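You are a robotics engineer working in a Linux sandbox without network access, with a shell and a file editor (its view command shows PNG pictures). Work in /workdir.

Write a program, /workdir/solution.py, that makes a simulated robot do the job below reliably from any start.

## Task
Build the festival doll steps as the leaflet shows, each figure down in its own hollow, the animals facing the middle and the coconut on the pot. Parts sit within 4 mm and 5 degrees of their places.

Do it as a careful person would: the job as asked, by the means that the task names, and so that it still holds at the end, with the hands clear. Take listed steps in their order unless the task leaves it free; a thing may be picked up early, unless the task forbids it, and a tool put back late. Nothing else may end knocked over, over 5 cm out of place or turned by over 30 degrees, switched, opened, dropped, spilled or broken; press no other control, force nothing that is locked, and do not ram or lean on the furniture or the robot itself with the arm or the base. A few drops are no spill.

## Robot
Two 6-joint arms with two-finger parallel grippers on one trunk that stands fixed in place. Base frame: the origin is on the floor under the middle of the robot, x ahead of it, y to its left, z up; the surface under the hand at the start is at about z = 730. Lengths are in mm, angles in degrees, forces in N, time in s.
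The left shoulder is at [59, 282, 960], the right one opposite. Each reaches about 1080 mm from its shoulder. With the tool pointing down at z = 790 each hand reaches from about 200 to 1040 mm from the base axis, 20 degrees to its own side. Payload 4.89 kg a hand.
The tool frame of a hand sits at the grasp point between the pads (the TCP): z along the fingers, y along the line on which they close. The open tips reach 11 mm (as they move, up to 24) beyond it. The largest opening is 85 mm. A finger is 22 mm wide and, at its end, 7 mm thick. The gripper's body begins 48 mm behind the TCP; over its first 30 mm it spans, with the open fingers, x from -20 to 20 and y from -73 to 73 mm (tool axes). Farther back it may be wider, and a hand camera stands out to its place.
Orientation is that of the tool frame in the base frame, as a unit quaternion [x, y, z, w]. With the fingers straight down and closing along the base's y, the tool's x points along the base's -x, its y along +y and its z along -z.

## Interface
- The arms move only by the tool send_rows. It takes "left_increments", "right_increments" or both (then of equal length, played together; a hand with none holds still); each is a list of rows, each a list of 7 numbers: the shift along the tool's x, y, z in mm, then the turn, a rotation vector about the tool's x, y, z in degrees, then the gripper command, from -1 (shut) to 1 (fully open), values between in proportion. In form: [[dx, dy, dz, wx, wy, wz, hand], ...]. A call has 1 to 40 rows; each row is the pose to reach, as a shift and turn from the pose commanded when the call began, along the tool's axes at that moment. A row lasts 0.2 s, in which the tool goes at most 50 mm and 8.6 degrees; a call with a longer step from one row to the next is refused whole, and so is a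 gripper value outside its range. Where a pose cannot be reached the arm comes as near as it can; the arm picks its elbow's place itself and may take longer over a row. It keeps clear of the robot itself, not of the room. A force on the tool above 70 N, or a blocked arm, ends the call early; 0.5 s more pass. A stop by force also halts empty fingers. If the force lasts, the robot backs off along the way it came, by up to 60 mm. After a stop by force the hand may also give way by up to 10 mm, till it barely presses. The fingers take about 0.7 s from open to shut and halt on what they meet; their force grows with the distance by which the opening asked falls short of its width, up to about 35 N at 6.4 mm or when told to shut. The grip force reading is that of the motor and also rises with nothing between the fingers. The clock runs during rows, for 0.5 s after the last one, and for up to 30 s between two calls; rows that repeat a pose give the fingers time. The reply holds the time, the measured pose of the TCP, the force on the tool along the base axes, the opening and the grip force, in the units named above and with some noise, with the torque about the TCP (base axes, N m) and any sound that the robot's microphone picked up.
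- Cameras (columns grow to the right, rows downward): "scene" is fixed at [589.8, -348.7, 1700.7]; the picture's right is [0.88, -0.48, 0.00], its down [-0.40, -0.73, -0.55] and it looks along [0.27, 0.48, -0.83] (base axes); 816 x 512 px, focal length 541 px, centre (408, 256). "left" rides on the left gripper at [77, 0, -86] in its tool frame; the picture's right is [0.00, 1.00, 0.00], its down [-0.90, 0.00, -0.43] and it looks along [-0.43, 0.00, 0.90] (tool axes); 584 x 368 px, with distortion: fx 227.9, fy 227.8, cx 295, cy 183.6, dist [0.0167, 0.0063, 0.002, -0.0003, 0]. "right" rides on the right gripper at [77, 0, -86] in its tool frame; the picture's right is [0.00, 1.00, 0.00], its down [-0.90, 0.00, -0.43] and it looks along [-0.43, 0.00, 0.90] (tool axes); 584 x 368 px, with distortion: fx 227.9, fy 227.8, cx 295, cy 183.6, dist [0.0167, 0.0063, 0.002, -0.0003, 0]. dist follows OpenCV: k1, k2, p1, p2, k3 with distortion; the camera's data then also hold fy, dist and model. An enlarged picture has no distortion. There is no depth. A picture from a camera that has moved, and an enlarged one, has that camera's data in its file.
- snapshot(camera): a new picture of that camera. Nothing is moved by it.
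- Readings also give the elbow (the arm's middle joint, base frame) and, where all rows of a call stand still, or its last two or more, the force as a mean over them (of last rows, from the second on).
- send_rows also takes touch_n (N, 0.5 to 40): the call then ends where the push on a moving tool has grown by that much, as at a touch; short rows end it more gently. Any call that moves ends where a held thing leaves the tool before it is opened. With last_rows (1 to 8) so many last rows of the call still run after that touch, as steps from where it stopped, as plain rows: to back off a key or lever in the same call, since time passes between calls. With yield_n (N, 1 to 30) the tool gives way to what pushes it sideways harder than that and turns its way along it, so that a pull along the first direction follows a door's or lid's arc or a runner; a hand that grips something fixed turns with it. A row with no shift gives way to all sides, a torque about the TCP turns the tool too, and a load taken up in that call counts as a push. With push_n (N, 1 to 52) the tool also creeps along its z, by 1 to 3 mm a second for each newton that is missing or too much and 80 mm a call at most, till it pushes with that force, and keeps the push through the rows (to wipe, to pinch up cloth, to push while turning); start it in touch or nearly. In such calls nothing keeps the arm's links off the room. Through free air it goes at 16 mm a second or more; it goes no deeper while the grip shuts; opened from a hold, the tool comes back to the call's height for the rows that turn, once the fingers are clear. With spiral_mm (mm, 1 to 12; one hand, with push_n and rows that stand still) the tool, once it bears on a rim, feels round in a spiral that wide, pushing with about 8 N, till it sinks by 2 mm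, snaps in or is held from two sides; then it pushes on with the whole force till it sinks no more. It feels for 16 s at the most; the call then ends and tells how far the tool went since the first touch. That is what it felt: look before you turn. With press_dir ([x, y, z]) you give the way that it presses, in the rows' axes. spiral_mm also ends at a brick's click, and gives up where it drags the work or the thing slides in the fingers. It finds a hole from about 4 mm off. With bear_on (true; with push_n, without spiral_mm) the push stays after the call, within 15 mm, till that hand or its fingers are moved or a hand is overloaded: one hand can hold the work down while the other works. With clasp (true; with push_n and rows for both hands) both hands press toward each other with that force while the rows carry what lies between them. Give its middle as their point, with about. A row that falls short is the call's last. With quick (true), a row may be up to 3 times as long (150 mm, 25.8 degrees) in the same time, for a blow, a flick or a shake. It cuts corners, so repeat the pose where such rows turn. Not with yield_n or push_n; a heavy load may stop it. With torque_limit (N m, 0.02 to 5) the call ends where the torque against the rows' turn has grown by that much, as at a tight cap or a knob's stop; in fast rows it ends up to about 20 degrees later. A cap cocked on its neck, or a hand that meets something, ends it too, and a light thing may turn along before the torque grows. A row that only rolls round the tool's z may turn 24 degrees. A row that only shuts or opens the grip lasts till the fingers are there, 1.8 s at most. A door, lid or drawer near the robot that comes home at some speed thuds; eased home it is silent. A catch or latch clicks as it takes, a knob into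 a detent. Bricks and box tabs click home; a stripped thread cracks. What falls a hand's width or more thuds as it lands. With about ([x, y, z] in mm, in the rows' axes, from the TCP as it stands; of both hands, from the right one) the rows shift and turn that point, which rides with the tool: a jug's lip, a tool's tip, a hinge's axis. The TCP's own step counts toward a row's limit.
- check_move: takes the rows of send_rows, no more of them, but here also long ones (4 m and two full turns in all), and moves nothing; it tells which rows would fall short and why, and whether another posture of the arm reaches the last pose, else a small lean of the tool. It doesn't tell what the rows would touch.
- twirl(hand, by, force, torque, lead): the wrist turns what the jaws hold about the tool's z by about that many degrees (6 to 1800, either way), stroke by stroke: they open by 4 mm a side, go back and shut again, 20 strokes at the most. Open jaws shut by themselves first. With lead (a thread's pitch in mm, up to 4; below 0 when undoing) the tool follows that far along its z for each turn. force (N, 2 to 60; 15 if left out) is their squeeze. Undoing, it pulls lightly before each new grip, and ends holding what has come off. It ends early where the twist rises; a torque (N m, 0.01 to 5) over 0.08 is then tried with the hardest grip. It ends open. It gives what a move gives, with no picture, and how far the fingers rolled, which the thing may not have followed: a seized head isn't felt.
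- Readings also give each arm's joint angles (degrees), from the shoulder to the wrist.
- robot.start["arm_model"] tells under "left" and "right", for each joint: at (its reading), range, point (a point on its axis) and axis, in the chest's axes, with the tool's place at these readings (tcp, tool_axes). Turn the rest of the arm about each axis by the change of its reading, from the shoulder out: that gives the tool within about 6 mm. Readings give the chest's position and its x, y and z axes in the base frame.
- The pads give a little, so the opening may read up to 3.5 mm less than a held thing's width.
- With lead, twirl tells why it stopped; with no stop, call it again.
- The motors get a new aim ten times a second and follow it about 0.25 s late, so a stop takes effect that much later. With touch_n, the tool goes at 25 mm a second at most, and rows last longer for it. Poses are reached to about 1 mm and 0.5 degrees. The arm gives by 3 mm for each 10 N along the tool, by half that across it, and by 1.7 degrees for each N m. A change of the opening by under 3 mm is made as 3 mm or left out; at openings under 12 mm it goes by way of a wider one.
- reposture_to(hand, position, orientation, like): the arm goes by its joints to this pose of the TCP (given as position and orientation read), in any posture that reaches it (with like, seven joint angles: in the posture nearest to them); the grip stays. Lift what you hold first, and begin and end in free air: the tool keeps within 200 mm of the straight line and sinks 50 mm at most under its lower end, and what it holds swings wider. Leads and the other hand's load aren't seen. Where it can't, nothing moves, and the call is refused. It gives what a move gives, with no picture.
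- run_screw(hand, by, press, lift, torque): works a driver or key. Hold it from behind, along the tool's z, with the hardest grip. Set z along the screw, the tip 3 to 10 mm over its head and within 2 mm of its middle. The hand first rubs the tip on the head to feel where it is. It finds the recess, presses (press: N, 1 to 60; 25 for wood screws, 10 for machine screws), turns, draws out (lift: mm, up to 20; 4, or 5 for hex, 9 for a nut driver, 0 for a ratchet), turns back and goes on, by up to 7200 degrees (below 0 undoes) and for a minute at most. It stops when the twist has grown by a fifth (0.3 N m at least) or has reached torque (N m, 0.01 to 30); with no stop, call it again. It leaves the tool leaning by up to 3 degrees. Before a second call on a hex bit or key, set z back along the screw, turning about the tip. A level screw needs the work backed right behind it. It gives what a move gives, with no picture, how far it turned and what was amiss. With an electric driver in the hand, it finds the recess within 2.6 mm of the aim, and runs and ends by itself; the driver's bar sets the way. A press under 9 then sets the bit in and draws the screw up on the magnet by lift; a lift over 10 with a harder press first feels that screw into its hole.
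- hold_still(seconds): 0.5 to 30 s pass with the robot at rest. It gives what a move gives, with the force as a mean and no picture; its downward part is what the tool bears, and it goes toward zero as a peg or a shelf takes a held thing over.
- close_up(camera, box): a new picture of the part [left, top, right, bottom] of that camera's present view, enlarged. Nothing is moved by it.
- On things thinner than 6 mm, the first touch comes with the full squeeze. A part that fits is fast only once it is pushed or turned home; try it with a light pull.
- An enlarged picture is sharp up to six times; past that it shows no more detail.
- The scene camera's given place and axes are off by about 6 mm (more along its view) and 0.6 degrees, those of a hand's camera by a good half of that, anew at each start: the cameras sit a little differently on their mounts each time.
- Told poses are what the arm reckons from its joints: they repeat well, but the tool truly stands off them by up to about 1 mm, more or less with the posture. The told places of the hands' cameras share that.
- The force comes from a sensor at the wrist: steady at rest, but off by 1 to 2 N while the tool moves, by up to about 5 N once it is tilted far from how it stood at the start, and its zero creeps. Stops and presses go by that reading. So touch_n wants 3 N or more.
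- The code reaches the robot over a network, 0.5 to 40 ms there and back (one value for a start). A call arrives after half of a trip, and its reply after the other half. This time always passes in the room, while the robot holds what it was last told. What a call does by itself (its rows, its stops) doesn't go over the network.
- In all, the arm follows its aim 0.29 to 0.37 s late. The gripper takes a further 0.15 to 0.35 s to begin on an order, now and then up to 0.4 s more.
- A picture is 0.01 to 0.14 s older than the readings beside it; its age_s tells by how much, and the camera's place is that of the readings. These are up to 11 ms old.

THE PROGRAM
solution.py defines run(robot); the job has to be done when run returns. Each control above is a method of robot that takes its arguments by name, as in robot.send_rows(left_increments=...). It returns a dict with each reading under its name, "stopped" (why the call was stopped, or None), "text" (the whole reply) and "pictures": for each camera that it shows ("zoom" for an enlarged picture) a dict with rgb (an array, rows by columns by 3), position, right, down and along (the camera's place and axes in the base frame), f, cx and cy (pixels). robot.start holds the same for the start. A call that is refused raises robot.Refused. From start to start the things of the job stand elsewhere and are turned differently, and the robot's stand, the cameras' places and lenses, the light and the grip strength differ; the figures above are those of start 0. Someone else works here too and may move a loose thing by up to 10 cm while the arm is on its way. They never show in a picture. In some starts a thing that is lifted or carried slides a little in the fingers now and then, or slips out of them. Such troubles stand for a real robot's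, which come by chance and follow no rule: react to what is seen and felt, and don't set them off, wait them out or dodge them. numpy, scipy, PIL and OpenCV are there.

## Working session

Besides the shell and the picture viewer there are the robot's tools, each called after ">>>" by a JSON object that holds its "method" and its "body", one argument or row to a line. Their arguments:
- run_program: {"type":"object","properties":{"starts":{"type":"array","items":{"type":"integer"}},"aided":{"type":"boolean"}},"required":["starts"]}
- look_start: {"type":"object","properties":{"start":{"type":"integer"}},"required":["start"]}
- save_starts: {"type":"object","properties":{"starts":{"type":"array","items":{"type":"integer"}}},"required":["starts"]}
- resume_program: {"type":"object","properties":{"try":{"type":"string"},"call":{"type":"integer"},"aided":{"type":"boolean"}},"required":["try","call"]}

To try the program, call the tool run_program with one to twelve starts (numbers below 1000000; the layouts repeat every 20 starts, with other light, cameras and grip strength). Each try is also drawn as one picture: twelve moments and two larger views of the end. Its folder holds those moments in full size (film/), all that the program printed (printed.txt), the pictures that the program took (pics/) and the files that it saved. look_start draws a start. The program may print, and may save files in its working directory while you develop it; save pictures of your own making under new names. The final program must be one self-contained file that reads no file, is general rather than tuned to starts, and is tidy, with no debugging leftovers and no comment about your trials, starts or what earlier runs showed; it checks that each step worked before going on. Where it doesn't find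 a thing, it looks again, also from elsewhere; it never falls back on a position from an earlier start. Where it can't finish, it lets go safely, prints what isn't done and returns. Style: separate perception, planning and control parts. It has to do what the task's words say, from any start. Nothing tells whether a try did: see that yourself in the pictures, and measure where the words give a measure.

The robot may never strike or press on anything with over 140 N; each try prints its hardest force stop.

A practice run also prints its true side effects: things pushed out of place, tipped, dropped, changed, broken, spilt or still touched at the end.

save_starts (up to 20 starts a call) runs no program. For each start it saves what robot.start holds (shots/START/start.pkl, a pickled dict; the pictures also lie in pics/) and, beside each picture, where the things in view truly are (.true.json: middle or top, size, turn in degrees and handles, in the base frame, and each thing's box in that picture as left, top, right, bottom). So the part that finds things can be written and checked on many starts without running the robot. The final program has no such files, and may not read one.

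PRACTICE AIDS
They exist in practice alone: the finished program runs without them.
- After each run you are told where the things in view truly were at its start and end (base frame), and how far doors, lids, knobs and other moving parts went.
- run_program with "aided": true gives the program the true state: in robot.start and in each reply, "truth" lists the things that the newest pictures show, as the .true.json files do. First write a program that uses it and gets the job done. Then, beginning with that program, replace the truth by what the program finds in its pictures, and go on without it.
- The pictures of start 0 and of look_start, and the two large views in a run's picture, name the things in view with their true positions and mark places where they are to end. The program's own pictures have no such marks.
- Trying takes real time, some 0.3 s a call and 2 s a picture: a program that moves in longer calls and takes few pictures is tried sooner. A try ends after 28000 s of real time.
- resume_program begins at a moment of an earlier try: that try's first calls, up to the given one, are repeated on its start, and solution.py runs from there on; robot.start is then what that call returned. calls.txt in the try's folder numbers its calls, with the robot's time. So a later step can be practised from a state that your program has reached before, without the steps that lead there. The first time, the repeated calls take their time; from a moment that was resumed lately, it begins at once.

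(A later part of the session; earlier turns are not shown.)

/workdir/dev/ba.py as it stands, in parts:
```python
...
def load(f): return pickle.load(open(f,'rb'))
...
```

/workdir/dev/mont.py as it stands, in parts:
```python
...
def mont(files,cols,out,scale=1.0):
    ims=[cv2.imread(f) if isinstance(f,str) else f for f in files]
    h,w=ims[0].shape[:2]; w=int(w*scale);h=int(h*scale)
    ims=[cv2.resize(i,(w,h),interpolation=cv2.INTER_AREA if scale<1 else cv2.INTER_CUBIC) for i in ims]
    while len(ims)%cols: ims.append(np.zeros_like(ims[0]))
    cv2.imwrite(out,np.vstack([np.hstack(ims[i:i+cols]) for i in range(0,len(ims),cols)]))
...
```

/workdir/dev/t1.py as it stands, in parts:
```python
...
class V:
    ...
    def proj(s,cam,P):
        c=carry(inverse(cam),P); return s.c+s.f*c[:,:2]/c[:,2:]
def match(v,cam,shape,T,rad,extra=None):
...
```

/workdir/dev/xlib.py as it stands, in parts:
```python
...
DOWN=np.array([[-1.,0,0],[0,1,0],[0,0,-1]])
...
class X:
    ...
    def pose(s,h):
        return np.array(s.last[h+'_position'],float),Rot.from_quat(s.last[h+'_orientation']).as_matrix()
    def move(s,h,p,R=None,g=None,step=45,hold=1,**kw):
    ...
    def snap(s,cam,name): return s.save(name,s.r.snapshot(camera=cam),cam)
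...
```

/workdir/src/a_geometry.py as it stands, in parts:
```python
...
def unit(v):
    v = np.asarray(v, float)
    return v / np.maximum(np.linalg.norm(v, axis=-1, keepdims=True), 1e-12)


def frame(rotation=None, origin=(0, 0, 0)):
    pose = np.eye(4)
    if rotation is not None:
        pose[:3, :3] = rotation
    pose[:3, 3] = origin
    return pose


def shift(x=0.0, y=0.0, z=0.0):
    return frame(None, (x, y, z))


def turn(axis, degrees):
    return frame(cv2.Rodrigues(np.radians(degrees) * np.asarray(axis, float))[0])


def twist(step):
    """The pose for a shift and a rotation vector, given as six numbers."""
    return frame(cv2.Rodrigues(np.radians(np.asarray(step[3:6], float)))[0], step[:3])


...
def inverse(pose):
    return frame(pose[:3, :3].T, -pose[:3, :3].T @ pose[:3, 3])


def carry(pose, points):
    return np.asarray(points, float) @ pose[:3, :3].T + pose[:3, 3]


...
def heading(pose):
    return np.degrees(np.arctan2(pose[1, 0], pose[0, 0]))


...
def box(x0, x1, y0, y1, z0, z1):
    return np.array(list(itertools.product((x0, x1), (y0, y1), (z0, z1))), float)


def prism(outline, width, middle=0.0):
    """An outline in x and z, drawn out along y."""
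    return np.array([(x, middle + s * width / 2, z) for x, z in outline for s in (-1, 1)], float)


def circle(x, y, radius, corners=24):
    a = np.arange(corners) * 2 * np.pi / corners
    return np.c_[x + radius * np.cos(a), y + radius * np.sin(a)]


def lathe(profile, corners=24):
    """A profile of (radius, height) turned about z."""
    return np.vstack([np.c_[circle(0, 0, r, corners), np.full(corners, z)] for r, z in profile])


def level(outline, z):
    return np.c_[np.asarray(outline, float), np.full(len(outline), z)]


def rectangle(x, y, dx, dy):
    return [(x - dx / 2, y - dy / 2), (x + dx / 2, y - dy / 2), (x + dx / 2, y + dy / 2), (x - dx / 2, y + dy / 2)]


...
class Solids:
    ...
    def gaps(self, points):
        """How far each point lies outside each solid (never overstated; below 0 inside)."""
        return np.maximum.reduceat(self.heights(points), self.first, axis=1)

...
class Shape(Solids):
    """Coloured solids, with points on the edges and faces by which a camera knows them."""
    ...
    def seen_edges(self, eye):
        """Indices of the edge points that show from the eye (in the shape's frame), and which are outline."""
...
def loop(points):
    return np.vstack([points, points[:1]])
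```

View /workdir/view/a.png

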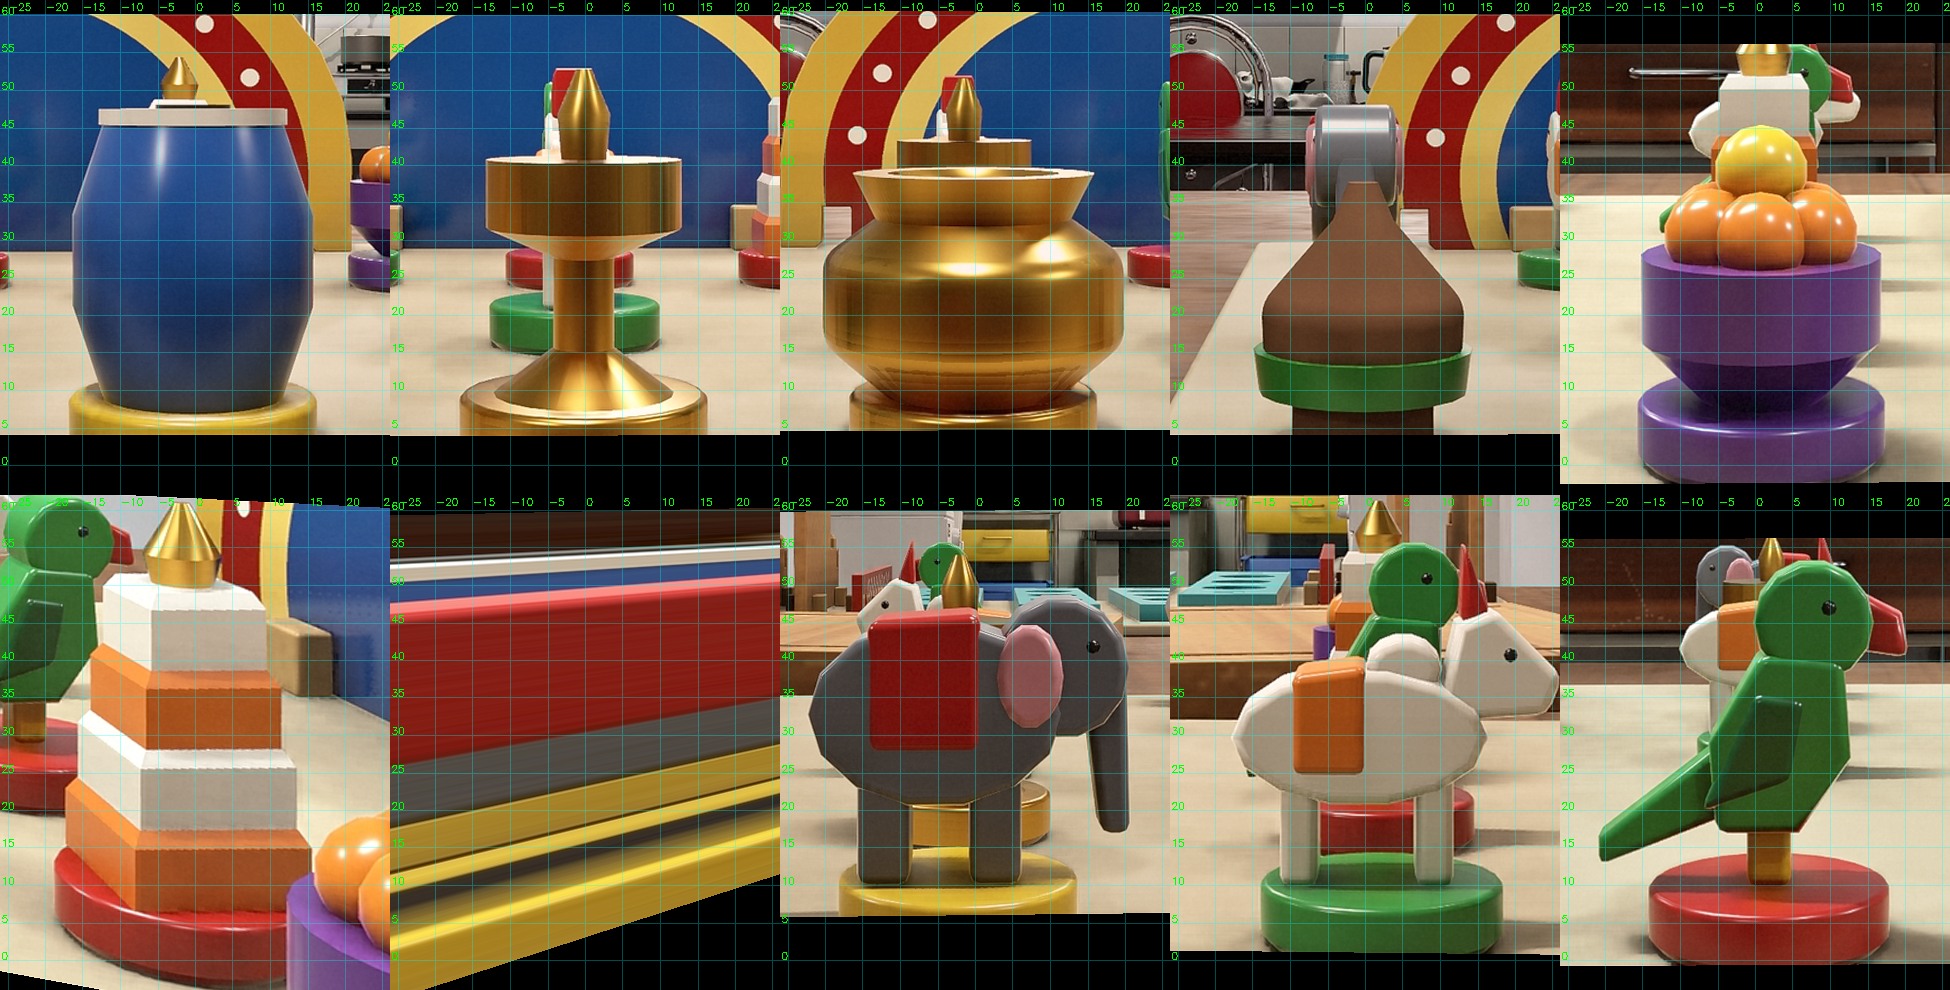

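```bash
cd /workdir; cat > src/b_models.py <<'E'
# =============================================================================
# Models of the things, each in a frame of its own with z up from its underside
# =============================================================================

TABLE_Z = 730.0
TRAY_Z = 738.0
BASE_HEIGHT = 18.0
TREAD_HEIGHT = 11.0
GROOVE_X, GROOVE_Y, GROOVE_DEPTH = 24.5, 98.0, 12.0
HOLLOW_RADIUS, HOLLOW_PITCH, HOLLOW_DEPTH = 17.7, 60.0, 5.0
BASE_HOLLOW_X = -92.5
SIDE_STEPS = ((-63.0, 44.0), (-11.0, 84.0), (41.0, 124.0))
APRON_SEAT = (-77.0, 13.5)
ARCH_SEAT = (74.0, 98.0)
COCONUT_SEAT = 30.0


def hollow_rims(x, z):
    return [loop(level(circle(x, k * HOLLOW_PITCH, HOLLOW_RADIUS, 32), z)) for k in (-1, 0, 1)]


def oval(x, z, rx, rz, corners=16):
    return circle(0, 0, 1, corners) * (rx, rz) + (x, z)


def ball(x, y, z, radius):
    a = np.radians(np.arange(-75, 76, 30))
    return lathe(np.c_[radius * np.cos(a), radius * np.sin(a)], 12) + (x, y, z)


def foot(colour):
    return colour, lathe([(15.8, 0), (16.45, 0.8), (16.45, 7.2), (15.8, 8)])


def crosswise(outline):
    """A 7 mm board that faces along x."""
    return carry(turn(Z, 90), prism(outline, 7))


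def notched_foot(depth, height):
    """The lower part of a board with two notches that straddle the sides."""
    end = [(116, 0), (104.2, 0), (102.7, 1.5), (102.7, height), (116, height)]
    bridge = [(102.7, depth), (93.3, depth), (93.3, height), (102.7, height)]
    middle = [(-91.8, 0), (91.8, 0), (93.3, 1.5), (93.3, height), (-93.3, height), (-93.3, 1.5)]
    return [end, bridge, middle] + [[(-y, z) for y, z in part] for part in (end, bridge)]


def base_shape():
    grooves = [loop(level(rectangle(GROOVE_X, s * GROOVE_Y, 175.3, 8.9), BASE_HEIGHT)) for s in (-1, 1)]
    return Shape([("pale", box(-122.5, 122.5, -120, 120, 0, BASE_HEIGHT))],
                 grooves + hollow_rims(BASE_HOLLOW_X, BASE_HEIGHT), spacing=3)


def tread_shape():
    holes = [loop(level(rectangle(0, s * GROOVE_Y, 15.55, 9.5), TREAD_HEIGHT)) for s in (-1, 1)]
    return Shape([("teal", box(-25, 25, -116, 116, 0, TREAD_HEIGHT))], holes + hollow_rims(0, TREAD_HEIGHT), spacing=2.5)


def side_shape():
    outlines = [[(-87, 0), (-80.85, 0), (-80.85, 42.5), (-82.4, 44), (-87, 44)],
                [(-80.85, 0), (-73.15, 0), (-73.15, 29), (-80.85, 29)],
                [(-73.15, 0), (-36, 0), (-36, 44), (-71.6, 44), (-73.15, 42.5)],
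                [(-36, 0), (16, 0), (16, 84), (-36, 84)],
                [(16, 0), (70.15, 0), (70.15, 122.5), (68.6, 124), (16, 124)],
                [(70.15, 0), (77.85, 0), (77.85, 111), (70.15, 111)],
                [(77.85, 0), (87, 0), (87, 124), (79.4, 124), (77.85, 122.5)]]
    tabs = [np.vstack([box(x - 7, x + 7, -4, 4, z, z + 6.5), box(x - 5, x + 5, -2, 2, z + 6.5, z + 9.5)]) for x, z in SIDE_STEPS]
    return Shape([("wood", p) for p in [prism(o, 8) for o in outlines] + tabs], spacing=2.5)


def apron_shape():
    return Shape([("red", crosswise(o)) for o in notched_foot(15.5, 29)], spacing=2.5)


ARCH_BANDS = (("blue", 72.0, 59.5), ("yellow", 83.5, 68.0), ("red", 102.3, 81.5))
ARCH_BANDS_Z = 22.0


def arch_shape():
    a = np.radians(np.arange(0, 181, 12))
    bow = np.c_[116 * np.cos(a), 30 + 85.5 * np.sin(a)]
    a = np.radians(np.arange(0, 181, 4))
    lines = [np.c_[np.full(len(a), -3.5), ry * np.cos(a), ARCH_BANDS_Z + rz * np.sin(a)] for _, ry, rz in ARCH_BANDS]

    def paint(points, normals, colours):
        for colour, ry, rz in ARCH_BANDS[::-1]:
            inside = np.hypot(points[:, 1] / ry, (points[:, 2] - ARCH_BANDS_Z) / rz) < 1
            colours[inside & (normals[:, 0] < -0.9)] = colour
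        return colours

    return Shape([("yellow", crosswise(o)) for o in notched_foot(13, 30) + [bow]], lines, paint, spacing=3)


def parrot_shape():
    return Shape([
        foot("red"),
        ("gold", box(-3, 3, -3, 3, 8, 16)),
        ("green", prism([(-7.5, 15.7), (3.5, 15.7), (10.5, 25), (10, 38.5), (-2.5, 38.7), (-8.5, 24)], 14)),
        ("green", prism([(-8.5, 19), (2.5, 22.5), (4, 33), (-2.5, 33.5)], 16)),
        ("green", prism([(-23, 12), (-23, 15.5), (-8.3, 25.8), (-6, 19.5)], 7)),
        ("green", prism(oval(5.5, 44, 8, 8), 13)),
        ("red", prism([(12, 47.5), (16.5, 45.5), (18.7, 40), (17, 39.5), (12, 40)], 5))], spacing=1.5)


def elephant_shape():
    return Shape([
        foot("yellow"),
        ("grey", box(-13, -6, -8, 8, 8, 22)), ("grey", box(2, 9, -8, 8, 8, 22)),
        ("grey", prism(oval(-3, 31.3, 16.8, 12.5), 20)),
        ("red", box(-11.5, 3.5, -10.6, 10.6, 26, 44.5)),
        ("grey", prism(oval(13.5, 36.8, 9.5, 9.5), 17)),
        ("pink", prism(oval(10, 35.7, 4.3, 7), 22)),
        ("grey", prism([(17.5, 30), (22.5, 34), (23, 15.5), (19, 15.5)], 7))], spacing=1.5)


def cow_shape():
    return Shape([
        foot("green"),
        ("white", box(-13.3, -8.3, -6, 6, 8, 22)), ("white", box(4.3, 9.3, -6, 6, 8, 22)),
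        ("white", prism(oval(-3, 28, 17, 9), 15)),
        ("orange", box(-11.7, -2.3, -8, 8, 23, 38)),
        ("white", prism(oval(3, 37, 4.7, 4.7), 11)),
        ("white", prism([(8.5, 35), (10.5, 44), (16, 44), (23.5, 35), (22, 30.7), (14, 30.7)], 12)),
        ("red", prism([(10.5, 44), (14, 44), (11.2, 54), (10.8, 54)], 8))], spacing=1.5)


def tower_shape():
    tiers = [(colour, np.vstack([box(-a, a, -a, a, z, z), box(-b, b, -b, b, z + 8.2, z + 8.2)]))
             for k, colour in enumerate(("orange", "white", "orange", "white", "orange")[:5])
             for z, a, b in [(8 + 8.2 * k, 12 - 1.4 * k, 11.5 - 1.4 * k)]]
    return Shape([foot("red")] + tiers + [("gold", lathe([(4.2, 49), (5, 52), (1, 59)], 12))], spacing=1.5)


def drum_shape():
    return Shape([
        foot("yellow"),
        ("blue", lathe([(12, 8), (16, 19.7), (16, 32), (12.3, 43.7)])),
        ("white", lathe([(12.6, 43.7), (12.6, 45.7)])),
        ("dark", lathe([(5.2, 45.7), (5.2, 46.1)], 16))], spacing=1.5)


def lamp_shape():
    return Shape([
        foot("gold"),
        ("gold", lathe([(12, 8), (4, 14)])),
        ("gold", lathe([(4, 14), (4, 26)], 16)),
        ("gold", lathe([(4, 25.5), (13, 29), (13, 39)])),
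        ("gold", lathe([(3, 39), (3.5, 45), (1, 51)], 12))], spacing=1.5)


def pot_shape():
    return Shape([
        foot("gold"),
        ("gold", lathe([(13.5, 8), (20, 14), (20, 24), (18, 27), (13, 31)])),
        ("gold", lathe([(13, 31), (16, 37)]))], [loop(level(circle(0, 0, 11.5), 37))], spacing=1.5)


def coconut_shape():
    return Shape([
        ("brown", lathe([(9.5, 0), (9.5, 7)])),
        ("green", lathe([(14, 7), (14.5, 13)])),
        ("brown", lathe([(13.3, 13), (13.3, 19), (12.3, 22), (4.3, 31)])),
        ("brown", lathe([(4.3, 31), (2, 36)], 16))], spacing=1.5)


def basket_shape():
    fruit = [("orange", ball(x, y, 30.3, 5.7)) for x, y in circle(0, 0, 8, 6)]
    return Shape([
        foot("purple"),
        ("purple", lathe([(10.5, 8), (16, 15), (16, 27)])),
        ("yellow", ball(0, 0, 38.3, 6))] + fruit, spacing=1.5)

E
cat > dev/t4.py <<'E'
exec(open('dev/t1.py').read().split("if __name__")[0]); exec(open('src/b_models.py').read())
import glob,sys,os
x=np.load('dev/mr2.npy');MR=x[:6];ML=np.array([2.721,-1.121,-4.659,-.129,.295,.176])
F=dict(eleA=(709.5,24,'elephant',179),drum=(708,-36,'drum',0),lampA=(707,-96,'lamp',0),pot=(706,-156,'pot',0),coco=(705,-216,'coconut',0),parA=(795,22,'parrot',-1),cowA=(792,-98,'cow',-1),lampB=(791,-158,'lamp',0),eleB=(790,-218,'elephant',179),bask=(884,21,'basket',-1),tower=(883,-39,'tower',-1),parB=(882,-99,'parrot',-1),cowB=(879,-159,'cow',-1))
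def draw(v,cam,S,T,sz=330):
    i,ol=S.seen_edges(carry(inverse(T),cam[:3,3])); uv=v.proj(cam,carry(T,S.edge_points[i]))
    c=(uv.min(0)+uv.max(0))/2; k=sz/((uv.max(0)-uv.min(0)).max()*1.12)
    A=np.array([[-k,0,sz/2+k*c[0]],[0,-k,sz/2+k*c[1]]]); im=cv2.warpAffine(v.p['rgb'],A,(sz,sz),flags=cv2.INTER_CUBIC)[...,::-1].copy()
    for p in uv@A[:,:2].T+A[:,2]: cv2.circle(im,tuple((p*16).astype(int)),14,(255,255,0),-1,cv2.LINE_AA,4)
    return im
def fitfig(n):
    px,py,kind,yaw=F[n]; S=globals()[kind+'_shape'](); T=shift(px,py-.7,739.3)@turn(Z,yaw)
    fs=sorted(glob.glob(f'runs/006_start2/f?_{n}.pkl'))+glob.glob(f'runs/007_start2/s_{n}.pkl')
    Vs=[V(f) for f in fs]
    for v,f in zip(Vs,fs):
        v.name=os.path.basename(f)[:-4]; left=np.linalg.norm(np.array(v.p['reading']['left_position'])-v.p['position'])<130
        v.cam=v.told@twist(ML if left else MR); v.c=v.c+((0,-.8) if left else x[12:14])*np.array(v.f/342)
    for rad in(10,6,4,3):
        M=[match(v,v.cam,S,T,rad) for v in Vs]
        f=lambda x:np.concatenate([((v.proj(v.cam,carry(T@twist(np.r_[x[:3],0,0,x[3]]),P))-q)*nn).sum(1) for v,(P,q,nn) in zip(Vs,M)]+[x[3:]])
        s=least_squares(f,np.zeros(4),loss='cauchy',f_scale=rad/4); T=T@twist(np.r_[s.x[:3],0,0,s.x[3]])
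    print(n,np.round(T[:3,3],2),round(heading(T),1),np.round(np.median(abs(s.fun)),2),[v.name[:2] for v in Vs])
    return S,T,Vs
if __name__=='__main__':
    rows=[]
    for a in sys.argv[1:]:
        n,ks=a.split(':'); S,T,Vs=fitfig(n)
        rows+=[draw(v,v.cam,S,T) for k in ks.split(',') for v in Vs if v.name[:2]==k]
    sys.path.insert(0,'dev'); from mont import mont; mont(rows,6,'view/a.png')
E
python3 dev/t4.py parA:f0,f6,s_ parB:f2,f7,f8 cowA:f0,f6,f2 cowB:s_,f4,f8 eleB:f1,f7,s_,f0 tower:f2,f5,f8,s_ bask:f5,s_ pot:f1,s_ coco:f0,s_ lampA:f1,s_ drum:f0,s_
```

```text
Traceback (most recent call last):
  File "/workdir/dev/t4.py", line 27, in <module>
    n,ks=a.split(':'); S,T,Vs=fitfig(n)
                              ~~~~~~^^^
  File "/workdir/dev/t4.py", line 16, in fitfig
    v.name=os.path.basename(f)[:-4]; left=np.linalg.norm(np.array(v.p['reading']['left_position'])-v.p['position'])<130
                                                                  ~~~~~~~~~~~~~~^^^^^^^^^^^^^^^^^
KeyError: 'left_position'
```

View /workdir/view/a.png

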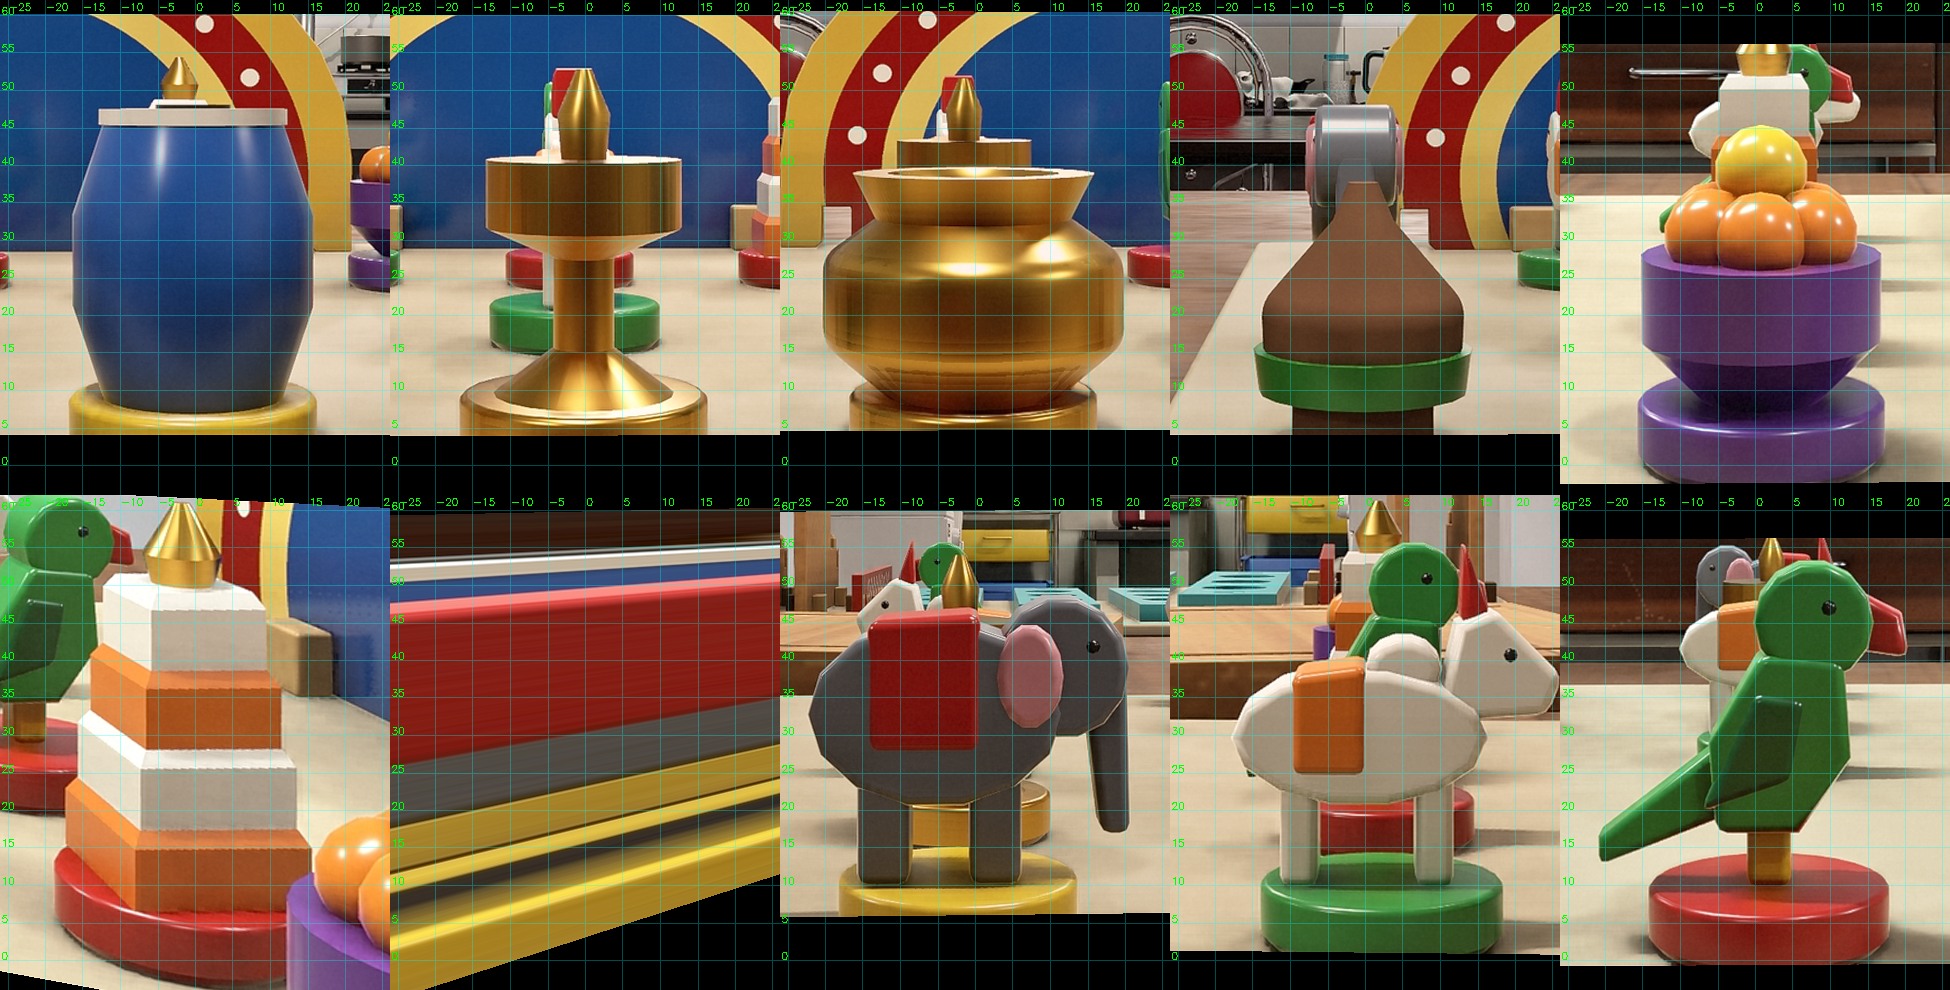

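```bash
cd /workdir; python3 - <<'E'
s=open('dev/t4.py').read()
s=s.replace("left=np.linalg.norm(np.array(v.p['reading']['left_position'])-v.p['position'])<130","left=v.name[0]=='s' and n in('parA','bask','eleA','tower')")
s=s.replace("    return S,T,Vs\n","""    if os.environ.get('PP'):
        own=lambda P:np.abs(S.gaps(P)).argmin(1); K=len(S.hulls); lo=np.array([h.min_bound for h in S.hulls]);hi=np.array([h.max_bound for h in S.hulls])
        M=[match(v,v.cam,S,T,v.f/170*1.2) for v in Vs]; O=[own(P) if len(P) else np.zeros(0,int) for P,q,nn in M]; rnd=kind not in('parrot','cow','elephant')
        def warp(P,o,x):
            d=x.reshape(K,5)[o]; a=(P-lo[o])/(hi[o]-lo[o]); b=np.c_[d[:,0]*(1-a[:,0])+d[:,1]*a[:,0],d[:,2]*(a[:,1]-.5),d[:,3]*(1-a[:,2])+d[:,4]*a[:,2]]
            if rnd: b[:,0]=d[:,2]*(a[:,0]-.5)
            return P+b
        f=lambda x:np.concatenate([((v.proj(v.cam,carry(T,warp(P,o,x)))-q)*nn).sum(1)/(v.f/170) for v,(P,q,nn),o in zip(Vs,M,O)]+[x*.15])
        s=least_squares(f,np.zeros(K*5),loss='cauchy',f_scale=.2,max_nfev=15)
        for k in range(K): print('   ',k,'x',np.round([lo[k,0],hi[k,0]],1),'w',round(hi[k,1]*2,1),'z',np.round([lo[k,2],hi[k,2]],1),np.round(s.x.reshape(K,5)[k],1))
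    return S,T,Vs
""")
open('dev/t4.py','w').write(s)
s=open('src/b_models.py').read()
a=s.index('    tiers = [');b=s.index('    return Shape([foot("red")] + tiers')
s=s[:a]+'''    tiers = [(colour, np.vstack([box(-a, a, -a, a, z, z), box(-b, b, -b, b, z + 10.4, z + 10.4)]))
             for k, colour in enumerate(("orange", "white", "orange", "white"))
             for z, a, b in [(8 + 10.4 * k, 12 - 1.5 * k, 11.3 - 1.5 * k)]]
'''+s[b:]
open('src/b_models.py','w').write(s)
E
PP=1 python3 dev/t4.py parA:f0,f6,s_ parB:f2,f7,f8 cowA:f0,f6,f2 cowB:s_,f4,f8 eleB:f1,f7,s_,f0 tower:f2,f5,f8,s_ bask:f5,s_ pot:f1,s_ coco:f0,s_ lampA:f1,s_ drum:f0,s_
```

```text
parA [795.06  22.68 739.43] 0.2 1.49 ['f0', 'f1', 'f5', 'f6', 'f7', 'f8', 's_']
    0 x [-16.4  16.4] w 32.9 z [0. 8.] [-0.1  0.1  0.3  0.1  0. ]
    1 x [-3.  3.] w 6.0 z [ 8. 16.] [-0.2 -0.4 -0.2 -0.  -0. ]
    2 x [-8.5 10.5] w 14.0 z [15.7 38.7] [ 0.6 -0.  -0.5  1.3  0.9]
    3 x [-8.5  4. ] w 16.0 z [19.  33.5] [ 0.2  0.  -1.3  1.1  0.8]
    4 x [-23.  -6.] w 7.0 z [12.  25.8] [-0.  -0.1  0.5  0.1  0.2]
    5 x [-2.5 13.5] w 13.0 z [36. 52.] [ 0.5  0.3 -1.4  0.9  0.1]
    6 x [12.  18.7] w 5.0 z [39.5 47.5] [ 3.5  0.1  0.7 -0.5 -1.2]
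parB [883.45 -99.45 739.71] 0.2 1.49 ['f2', 'f3', 'f4', 'f6', 'f7', 'f8']
    0 x [-16.4  16.4] w 32.9 z [0. 8.] [-0.1 -0.1  0.5 -0.4  0.1]
    1 x [-3.  3.] w 6.0 z [ 8. 16.] [ 0.2 -0.7 -0.3  0.  -0. ]
    2 x [-8.5 10.5] w 14.0 z [15.7 38.7] [ 1.2 -0.6  0.2  1.   0.8]
    3 x [-8.5  4. ] w 16.0 z [19.  33.5] [-0.1  0.3 -1.2  0.9  0.6]
    4 x [-23.  -6.] w 7.0 z [12.  25.8] [-0.   0.8  0.5 -0.9  0.1]
    5 x [-2.5 13.5] w 13.0 z [36. 52.] [ 0.4  0.4 -1.  -0.3 -0.2]
    6 x [12.  18.7] w 5.0 z [39.5 47.5] [ 0.2  0.2  0.8 -0.6  1.4]
cowA [792.73 -97.93 740.09] -1.6 1.47 ['f0', 'f1', 'f2', 'f3', 'f4', 'f6', 'f7', 'f8']
    0 x [-16.4  16.4] w 32.9 z [0. 8.] [ 0.  -0.2  0.6 -0.3  0. ]
    1 x [-13.3  -8.3] w 12.0 z [ 8. 22.] [-0.2 -0.5 -0.3  0.  -0. ]
    2 x [4.3 9.3] w 12.0 z [ 8. 22.] [ 0.1  0.1 -0.8  0.   0. ]
    3 x [-20.  14.] w 15.0 z [19. 37.] [ 0.1 -0.1 -1.6  0.1 -0.2]
    4 x [-11.7  -2.3] w 16.0 z [23. 38.] [-0.2 -0.  -1.2 -0.1 -1.2]
    5 x [-1.7  7.7] w 11.0 z [32.3 41.7] [-0.6  0.7 -0.2  1.1 -1.1]
    6 x [ 8.5 23.5] w 12.0 z [30.7 44. ] [-0.2 -0.  -1.2  0.  -0.4]
    7 x [10.5 14. ] w 8.0 z [44. 54.] [ 0.3  0.2 -0.  -0.4 -0.7]
cowB [ 881.42 -159.84  740.08] -0.8 1.42 ['f2', 'f3', 'f4', 'f6', 'f7', 'f8', 's_']
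    0 x [-16.4  16.4] w 32.9 z [0. 8.] [ 0.8  0.6  0.3 -0.7 -0.1]
    1 x [-13.3  -8.3] w 12.0 z [ 8. 22.] [-0.2 -0.4  0.7 -0.  -0. ]
    2 x [4.3 9.3] w 12.0 z [ 8. 22.] [-0.  -0.1  1.  -0.   0. ]
    3 x [-20.  14.] w 15.0 z [19. 37.] [ 0.4 -0.  -0.8  0.  -0. ]
    4 x [-11.7  -2.3] w 16.0 z [23. 38.] [-0.1  0.  -0.2  0.2 -0.7]
    5 x [-1.7  7.7] w 11.0 z [32.3 41.7] [-0.4  0.5  0.1 -1.2 -0.3]
    6 x [ 8.5 23.5] w 12.0 z [30.7 44. ] [-0.6  0.4 -0.5  0.1  0.2]
    7 x [10.5 14. ] w 8.0 z [44. 54.] [ 0.2  0.5  0.8 -0.3 -0.5]
eleB [ 790.67 -218.56  739.78] 179.9 1.6 ['f0', 'f1', 'f3', 'f6', 'f7', 'f8', 's_']
    0 x [-16.4  16.4] w 32.9 z [0. 8.] [-0.1  0.   0.6  0.   0.1]
    1 x [-13.  -6.] w 16.0 z [ 8. 22.] [-0.1 -0.3 -2.4 -0.  -0. ]
    2 x [2. 9.] w 16.0 z [ 8. 22.] [-0.  -0.4 -0.4  0.   0.3]
    3 x [-19.8  13.8] w 20.0 z [18.8 43.8] [ 0.   0.2 -2.5  0.2 -0.6]
    4 x [-11.5   3.5] w 21.2 z [26.  44.5] [ 0.  -0.7 -2.8  0.6 -0.5]
    5 x [ 4. 23.] w 17.0 z [27.3 46.3] [ 1.  -0.1 -1.5  0.7  0.4]
    6 x [ 5.7 14.3] w 22.0 z [28.7 42.7] [-0.2 -0.2 -1.2  0.8  0.6]
    7 x [17.5 23. ] w 7.0 z [15.5 34. ] [  1.2  -0.1  -0.6  -1.  -14.9]
tower [884.01 -39.66 739.23] -0.4 1.56 ['f2', 'f4', 'f5', 'f6', 'f7', 'f8', 's_']
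    0 x [-16.4  16.4] w 32.9 z [0. 8.] [ 0.   0.   0.3 -0.4  0.3]
    1 x [-12.  12.] w 24.0 z [ 8.  18.4] [ 0.   0.  -1.  -0.2 -0.2]
    2 x [-10.5  10.5] w 21.0 z [18.4 28.8] [ 0.   0.  -0.7  8.9 -0.5]
    3 x [-9.  9.] w 18.0 z [28.8 39.2] [ 0.   0.  -0.4  8.9 -0.9]
    4 x [-7.5  7.5] w 15.0 z [39.2 49.6] [ 0.   0.  -0.6 15.7 -0.4]
    5 x [-5.  5.] w 10.0 z [49. 59.] [ 0.   0.  -0.6 -0.4  1. ]
bask [885.56  20.82 739.64] -10.5 1.38 ['f5', 'f6', 'f7', 'f8', 's_']
    0 x [-16.4  16.4] w 32.9 z [0. 8.] [ 0.   0.   0.2  0.2 -0.1]
    1 x [-16.  16.] w 32.0 z [ 8. 27.] [ 0.   0.   0.1  1.7 -0.3]
    2 x [-5.8  5.8] w 11.6 z [32.5 44.1] [ 0.   0.   1.1  0.2 -0.5]
    3 x [ 2.5 13.5] w 11.0 z [24.8 35.8] [ 0.   0.   0.4 -8.3  0. ]
    4 x [-1.5  9.5] w 24.9 z [24.8 35.8] [ 0.   0.   2.2 -0.   0. ]
    5 x [-9.5  1.5] w 24.9 z [24.8 35.8] [ 0.   0.  -1.5  0.2 -0.3]
    6 x [-13.5  -2.5] w 11.0 z [24.8 35.8] [ 0.   0.   1.3  1.2 -0.3]
    7 x [-9.5  1.5] w -2.8 z [24.8 35.8] [ 0.   0.  -0.1 -0.6 -0.1]
    8 x [-1.5  9.5] w -2.8 z [24.8 35.8] [ 0.   0.  -0.4 -3.7  0.7]
pot [ 706.51 -156.84  739.94] 1.3 1.1 ['f0', 'f1', 'f2', 'f3', 'f6', 'f7', 's_']
    0 x [-16.4  16.4] w 32.9 z [0. 8.] [ 0.   0.  -0.1  0.3 -0.3]
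    1 x [-20.  20.] w 40.0 z [ 8. 31.] [ 0.   0.   0.1  1.1 -0.1]
    2 x [-16.  16.] w 32.0 z [31. 37.] [ 0.   0.   0.3  0.5 -0. ]
coco [ 705.58 -216.6   740.79] 2.9 1.07 ['f0', 'f1', 'f3', 'f7', 's_']
    0 x [-9.5  9.5] w 19.0 z [0. 7.] [ 0.   0.  -0.5 -0.  -0. ]
    1 x [-14.5  14.5] w 29.0 z [ 7. 13.] [ 0.   0.  -0.   0.3 -0. ]
    2 x [-13.3  13.3] w 26.6 z [13. 31.] [ 0.   0.   1.1 -3.  -1.5]
    3 x [-4.3  4.3] w 8.6 z [31. 36.] [ 0.   0.  -0.3  0.5 -1.1]
lampA [707.54 -96.5  739.84] -0.6 1.16 ['f0', 'f1', 'f2', 'f3', 'f4', 'f6', 'f7', 's_']
    0 x [-16.4  16.4] w 32.9 z [0. 8.] [ 0.   0.  -0.1  0.6 -0.1]
    1 x [-12.  12.] w 24.0 z [ 8. 14.] [ 0.   0.  -0.  -0.1 -0.2]
    2 x [-4.  4.] w 8.0 z [14. 26.] [ 0.   0.   0.3 -0.  -0. ]
    3 x [-13.  13.] w 26.0 z [25.5 39. ] [ 0.   0.   0.1  1.1 -0. ]
    4 x [-3.5  3.5] w 7.0 z [39. 51.] [ 0.   0.  -0.   0.9  0.1]
drum [708.52 -36.29 739.99] -4.3 1.25 ['f0', 'f1', 'f2', 'f4', 'f6', 'f7', 's_']
    0 x [-16.4  16.4] w 32.9 z [0. 8.] [ 0.   0.  -0.  -0.4 -0.2]
    1 x [-16.  16.] w 32.0 z [ 8.  43.7] [ 0.   0.   0.  -0.2 -0.2]
    2 x [-12.6  12.6] w 25.2 z [43.7 45.7] [ 0.   0.  -0.1 -0.1  0.2]
    3 x [-5.2  5.2] w 10.4 z [45.7 46.1] [ 0.   0.   0.1 -0.   0.1]
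```

```bash
cd /workdir; python3 - <<'E'
s=open('src/b_models.py').read()
for a,b in [("[(-7.5, 15.7), (3.5, 15.7), (10.5, 25), (10, 38.5), (-2.5, 38.7), (-8.5, 24)], 14","[(-7, 16.5), (3.3, 16.5), (10.3, 25.5), (9.8, 39.3), (-2.2, 39.3), (-8, 25)], 13.8"),
("[(-8.5, 19), (2.5, 22.5), (4, 33), (-2.5, 33.5)], 16","[(-8.5, 20), (2.5, 23.3), (4, 33.7), (-2.5, 34.2)], 14.8"),
("(-6, 19.5)], 7)","(-6, 19.5)], 7.5)"),("oval(5.5, 44, 8, 8), 13","oval(5.9, 44.1, 8, 8), 11.8"),("(12, 40)], 5)","(12, 40)], 5.7)"),
("box(-13, -6, -8, 8, 8, 22)), (\"grey\", box(2, 9, -8, 8, 8, 22)","box(-13, -6.3, -7.3, 7.3, 8, 22)), (\"grey\", box(2, 8.7, -7.3, 7.3, 8, 22)"),
("16.8, 12.5), 20)","16.8, 12.2), 17.6)"),("box(-11.5, 3.5, -10.6, 10.6, 26, 44.5)","box(-11.5, 3, -9.4, 9.4, 26.5, 44)"),
("oval(13.5, 36.8, 9.5, 9.5), 17","oval(13.7, 37.2, 9.3, 9.3), 15.6"),("oval(10, 35.7, 4.3, 7), 22","oval(9.8, 36.4, 4.3, 7), 20"),("(19, 15.5)], 7)","(19, 15.5)], 6.5)"),
("17, 9), 15)","17, 9), 13.8)"),("box(-11.7, -2.3, -8, 8, 23, 38)","box(-11.8, -2.3, -7.5, 7.5, 23, 37.3)"),("oval(3, 37, 4.7, 4.7)","oval(3, 36.2, 5.2, 4.9)"),("(14, 30.7)], 12)","(14, 30.7)], 11.2)"),
("(8 + 10.4 * k, 12 - 1.5 * k, 11.3 - 1.5 * k)","(8 + 10.25 * k, 11.9 - 1.4 * k, 11 - 1.4 * k)"),("z + 10.4, z + 10.4","z + 10.25, z + 10.25"),
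("[(13.3, 13), (13.3, 19), (12.3, 22), (4.3, 31)]","[(13.6, 13), (13.6, 18.5), (12.6, 21.5), (4.3, 30.5)]"),("[(4.3, 31), (2, 36)]","[(4.3, 30.5), (2, 35.3)]")]:
    assert a in s,a; s=s.replace(a,b)
open('src/b_models.py','w').write(s)
E
cat > dev/t5.py <<'E'
import pickle,numpy as np,cv2,glob
for k in (0,2,7):
    a=pickle.load(open(f'runs/006_start2/f{k}.pkl','rb'))
    for f in sorted(glob.glob(f'runs/006_start2/f{k}_*.pkl'))[:7]:
        b=pickle.load(open(f,'rb')); h,w=b['rgb'].shape[:2]
        Ra,Rb=[np.array([p['right'],p['down'],p['along']]).T for p in(a,b)]
        u,v=np.meshgrid(np.arange(w),np.arange(h)); d=np.stack([(u+.5-b['cx'])/b['f'],(v+.5-b['cy'])/b['f'],np.ones_like(u)],-1).reshape(-1,3)
        K=np.array([[a['f'],0,a['cx']-.5],[0,a['fy'],a['cy']-.5],[0,0,1]])
        q=cv2.projectPoints(d,np.zeros(3),np.zeros(3),K,np.array(a['dist'],float))[0].reshape(h,w,2).astype('f4')
        A=cv2.remap(a['rgb'],q[...,0],q[...,1],cv2.INTER_CUBIC)[...,1].astype('f4'); B=cv2.GaussianBlur(b['rgb'][...,1].astype('f4'),(0,0),b['f']/a['f']*.6)
        W=np.eye(2,3,dtype='f4'); cc,W=cv2.findTransformECC(B,A,W,cv2.MOTION_TRANSLATION)
        print(f[-14:],round(b['f']/a['f'],2),np.round(W[:,2]*a['f']/b['f'],2),np.round(np.degrees(cv2.Rodrigues(Ra.T@Rb)[0].ravel()),3),b['position']-a['position'],b['age_s'],(h,w),b['cx'],b['cy'])
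E
python3 dev/t5.py
```

```text
t2/f0_coco.pkl 3.75 [0.35 0.23] [ 0.013 -0.001 -0.005] [ 0.1 -0.1  0. ] 0.051 (372, 584) 1075.2 360.3
t2/f0_cowA.pkl 5.42 [-0.01  0.27] [0.014 0.    0.   ] [ 0.1 -0.1  0. ] 0.022 (372, 584) 487.4 132.4
t2/f0_drum.pkl 3.76 [0.07 0.26] [0.006 0.    0.   ] [ 0.1 -0.1  0. ] 0.038 (372, 584) 171.8 349.2
t2/f0_eleA.pkl 3.8 [0.05 0.19] [0. 0. 0.] [ 0.1 -0.1  0. ] 0.051 (372, 584) -133.2 350.0
t2/f0_eleB.pkl 5.36 [0.07 0.17] [0.021 0.    0.   ] [ 0.1 -0.1  0. ] 0.039 (372, 584) 1096.9 148.9
2/f0_lampA.pkl 3.75 [0.1 0.2] [ 0.008 -0.001 -0.002] [ 0.1 -0.1  0. ] 0.034 (372, 584) 475.3 352.7
2/f0_lampB.pkl 5.4 [0.05 0.24] [0.021 0.    0.   ] [ 0.1 -0.1  0. ] 0.042 (372, 584) 793.6 140.3
t2/f2_cowA.pkl 4.51 [0.12 0.28] [ 0.005 -0.013 -0.006] [0.  0.  0.1] 0.039 (372, 584) 313.7 285.1
t2/f2_cowB.pkl 3.32 [-0.02  0.22] [ 0.01  -0.019 -0.005] [0.  0.  0.1] 0.049 (372, 584) 745.2 416.2
t2/f2_drum.pkl 5.79 [0.13 0.21] [ 0.005 -0.004 -0.001] [0. 0. 0.] 0.051 (372, 584) -123.6 154.8
2/f2_lampA.pkl 4.59 [0.08 0.19] [ 0.005 -0.007 -0.001] [0. 0. 0.] 0.025 (372, 584) -130.3 281.9
2/f2_lampB.pkl 3.3 [0.15 0.24] [ 0.005 -0.016 -0.005] [0.  0.  0.1] 0.025 (372, 584) 298.6 411.5
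t2/f2_parB.pkl 4.53 [-0.01  0.24] [ 0.01  -0.019 -0.005] [0.  0.  0.1] 0.029 (372, 584) 752.1 288.3
rt2/f2_pot.pkl 3.38 [0.09 0.15] [ 0.005 -0.009 -0.003] [0.  0.  0.1] 0.032 (372, 584) -134.3 409.9
t2/f7_bask.pkl 5.74 [0.1  0.24] [ 0.    -0.014 -0.005] [ 0.  -0.1  0.1] 0.042 (372, 584) -621.7 -160.6
t2/f7_coco.pkl 4.01 [-0.04  0.05] [ 0.    -0.01  -0.008] [0.  0.  0.1] 0.035 (372, 584) 576.6 664.7
t2/f7_cowA.pkl 4.85 [0.03 0.17] [ 0.    -0.01  -0.008] [0.  0.  0.1] 0.051 (372, 584) -23.0 252.8
t2/f7_cowB.pkl 5.64 [0.07 0.46] [ 0.    -0.016 -0.007] [0.  0.  0.1] 0.042 (372, 584) 288.1 -136.6
t2/f7_drum.pkl 4.06 [0.1  0.11] [ 0.    -0.003 -0.   ] [0. 0. 0.] 0.044 (372, 584) -335.6 648.5
t2/f7_eleB.pkl 4.79 [-0.02  0.23] [ 0.    -0.011 -0.005] [ 0.  -0.1  0.1] 0.045 (372, 584) 587.3 281.5
2/f7_lampA.pkl 4.03 [0.1  0.03] [ 0.    -0.005 -0.004] [0.  0.  0.1] 0.031 (372, 584) -34.4 654.3
```

```bash
cd /workdir; cat > dev/t6.py <<'E'
exec(open('src/a_geometry.py').read()); exec(open('src/b_models.py').read())
import json,pickle
def truth(s):
    T={}
    for c in ('scene','left','right'):
        for t in json.load(open(f'shots/{s}/pics/000_{c}.true.json'))['things']: T[(t['name'],tuple(t['centre']))]=t
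    return list(T.values())
def ik(h,T):
    sg=1 if h=='left' else -1; S=np.array([60,420*sg,960.]); z=T[:3,2]; W=T[:3,3]-242*z-S
    phi=np.arctan2(W[1],W[0])+np.arcsin(sg*138/np.hypot(*W[:2])); a=np.array([-np.sin(phi),np.cos(phi),0]); r=np.array([np.cos(phi),np.sin(phi),0])
    e=unit(np.cross(z,a)); W1=W-100*e; d=np.hypot(W1@r,W1[2])
    return 817.2-d,np.degrees(np.arccos(z@a)),W
if __name__=='__main__':
  for s in range(20):
    t=truth(s); g=lambda n:[x for x in t if n in x['name']][0]
    A=shift(*g('arch')['centre'][:2],738)@turn(Z,g('arch')['yaw']+90); B=shift(*g('base')['centre'][:2],730)@turn(Z,g('base')['yaw']+90)
    P=B@shift(98.5,0,6+98); out=[]
    def best(h,poses):
        b=(-999,)
        for th in range(0,181,10):
            for tau in range(-90,91,10):
                if abs(90-th-tau)>50: continue
                c=np.array([0,96*np.cos(np.radians(th)),30+66*np.sin(np.radians(th))]); z=np.array([0,-np.sin(np.radians(tau)),-np.cos(np.radians(tau))])
                if c[2]<45: continue
                G=frame(np.c_[np.cross(X,z),X,z],c-8*z)
                m=min(ik(h,shift(0,0,dz)@Q@G)[0] for Q in poses for dz in(0,35)); w=min(90-abs(90-ik(h,Q@G)[1]) for Q in poses)
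                if w>20: b=max(b,(round(m),th,tau))
        return b
    print(s,'pickL',best('left',[A]),'pickR',best('right',[A]),'placeL',best('left',[P]),'bothL',best('left',[A,P]))
E
python3 dev/t6.py
```

```text
0 pickL (17, 20, 60) pickR (-43, 160, -40) placeL (42, 80, 60) bothL (17, 20, 60)
1 pickL (17, 20, 60) pickR (8, 160, -50) placeL (22, 80, 60) bothL (17, 20, 60)
2 pickL (-17, 20, 70) pickR (19, 160, -60) placeL (69, 20, 60) bothL (-17, 20, 70)
3 pickL (-3, 20, 70) pickR (52, 160, -60) placeL (4, 90, 50) bothL (-4, 30, 60)
4 pickL (-74, 30, 60) pickR (40, 160, -60) placeL (51, 20, 50) bothL (-74, 30, 60)
5 pickL (31, 20, 60) pickR (18, 160, -50) placeL (82, 20, 50) bothL (31, 20, 60)
6 pickL (40, 20, 60) pickR (-42, 160, -20) placeL (48, 20, 40) bothL (40, 20, 60)
7 pickL (-11, 20, 70) pickR (49, 160, -60) placeL (50, 90, 50) bothL (-11, 20, 70)
8 pickL (-2, 20, 70) pickR (32, 160, -60) placeL (6, 90, 50) bothL (-4, 30, 60)
9 pickL (34, 20, 60) pickR (1, 160, -40) placeL (-8, 90, 50) bothL (-8, 90, 50)
10 pickL (-49, 30, 70) pickR (55, 160, -60) placeL (-4, 20, 20) bothL (-49, 30, 70)
11 pickL (26, 20, 60) pickR (-19, 160, -40) placeL (32, 90, 50) bothL (25, 20, 60)
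12 pickL (5, 20, 60) pickR (16, 160, -50) placeL (45, 90, 50) bothL (5, 20, 60)
13 pickL (11, 20, 60) pickR (0, 160, -50) placeL (18, 20, 20) bothL (7, 20, 50)
14 pickL (9, 30, 70) pickR (51, 160, -60) placeL (28, 20, 40) bothL (9, 30, 70)
15 pickL (-13, 30, 70) pickR (57, 160, -60) placeL (11, 90, 50) bothL (-13, 20, 60)
16 pickL (9, 20, 60) pickR (-43, 160, -40) placeL (46, 90, 50) bothL (9, 20, 60)
17 pickL (-16, 20, 60) pickR (62, 160, -60) placeL (28, 20, 40) bothL (-16, 20, 60)
18 pickL (-15, 20, 70) pickR (44, 160, -60) placeL (53, 20, 50) bothL (-15, 20, 70)
19 pickL (7, 20, 70) pickR (14, 160, -50) placeL (45, 20, 50) bothL (7, 20, 70)
```

```bash
cd /workdir; cat > dev/e1.py <<'E'
def run(robot):
    x=X(robot); h='left'
    B=np.array([855.4,229.3,0]); RB=rz(10.1); P=lambda a,b,z:B+RB@[a,b,0]+[0,0,z]
    def touch(p,R,dz,name,n=3):
        x.move(h,p,R,hold=2)
        rows=[[0,0,float(k),0,0,0,x.g[h]] for k in np.arange(1,dz+.1,1.)]
        r=x.last=robot.send_rows(left_increments=rows,touch_n=n)
        print('TOUCH',name,r['left_position'],r['left_contact_force'],r['stopped'],r['time'])
        r=x.last=robot.hold_still(seconds=.6); print('   ',r['left_position'],r['left_contact_force'])
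        x.cmd[h]=(x.pose(h)[0],R); x.move(h,p,R)
    x.move(h,P(-92.5,30,850),RB@DOWN,g=-1,hold=0)
    for k in range(3): print('settle',robot.hold_still(seconds=.5)['left_position'])
    for d in ([.3,0,0],[.3,.3,0],[0,0,.3],[1,1,1],[0,0,0]): x.move(h,P(-92.5,30,850)+d,hold=0)
    touch(P(-92.5,30,782),RB@DOWN,20,'top')
    touch(P(-92.5,0,782),RB@DOWN,20,'hollow')
    touch(P(-122.5-14,0,782),RB@rz(90)@DOWN,30,'hull14')
    touch(P(-122.5-17,0,782),RB@rz(90)@DOWN,30,'hull17')
    x.move(h,P(-92.5,0,800),RB@DOWN,g=0,hold=4)
    w=x.last['left_width']
    touch(P(0,98-w/2-3.6,782),RB@DOWN,10,'above')
    x.move(h,P(-92.5,30,800),RB@DOWN,g=42/42.6-1,hold=3)
    x.move(h,P(-92.5,30,767.3),hold=1)
    x.move(h,P(-92.5,30,767.3),g=-1,hold=5); print(x.last['text'])
    x.move(h,P(-92.5-45,30,767.3),step=5,hold=1)
    x.move(h,P(-92.5-45,30,767.3),g=42/42.6-1,hold=5)
    x.move(h,P(-92.5-45,30,850))
    x.move(h,[743.3,566.4,820],DOWN)
    x.move(h,[743.3,566.4,768.3],hold=1)
    x.move(h,[743.3,566.4,768.3],g=-1,hold=5)
    x.move(h,[743.3,566.4,830],step=15,hold=1)
    print(robot.hold_still(seconds=2)['text'])
    x.snap(h,'held')
    x.move(h,[743.3,566.4,900],step=45,hold=1)
    print(robot.hold_still(seconds=10)['truth'][5:8])
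    x.snap(h,'held2')
E
cat dev/xlib.py dev/e1.py > solution.py
```

```text
(no output)
```

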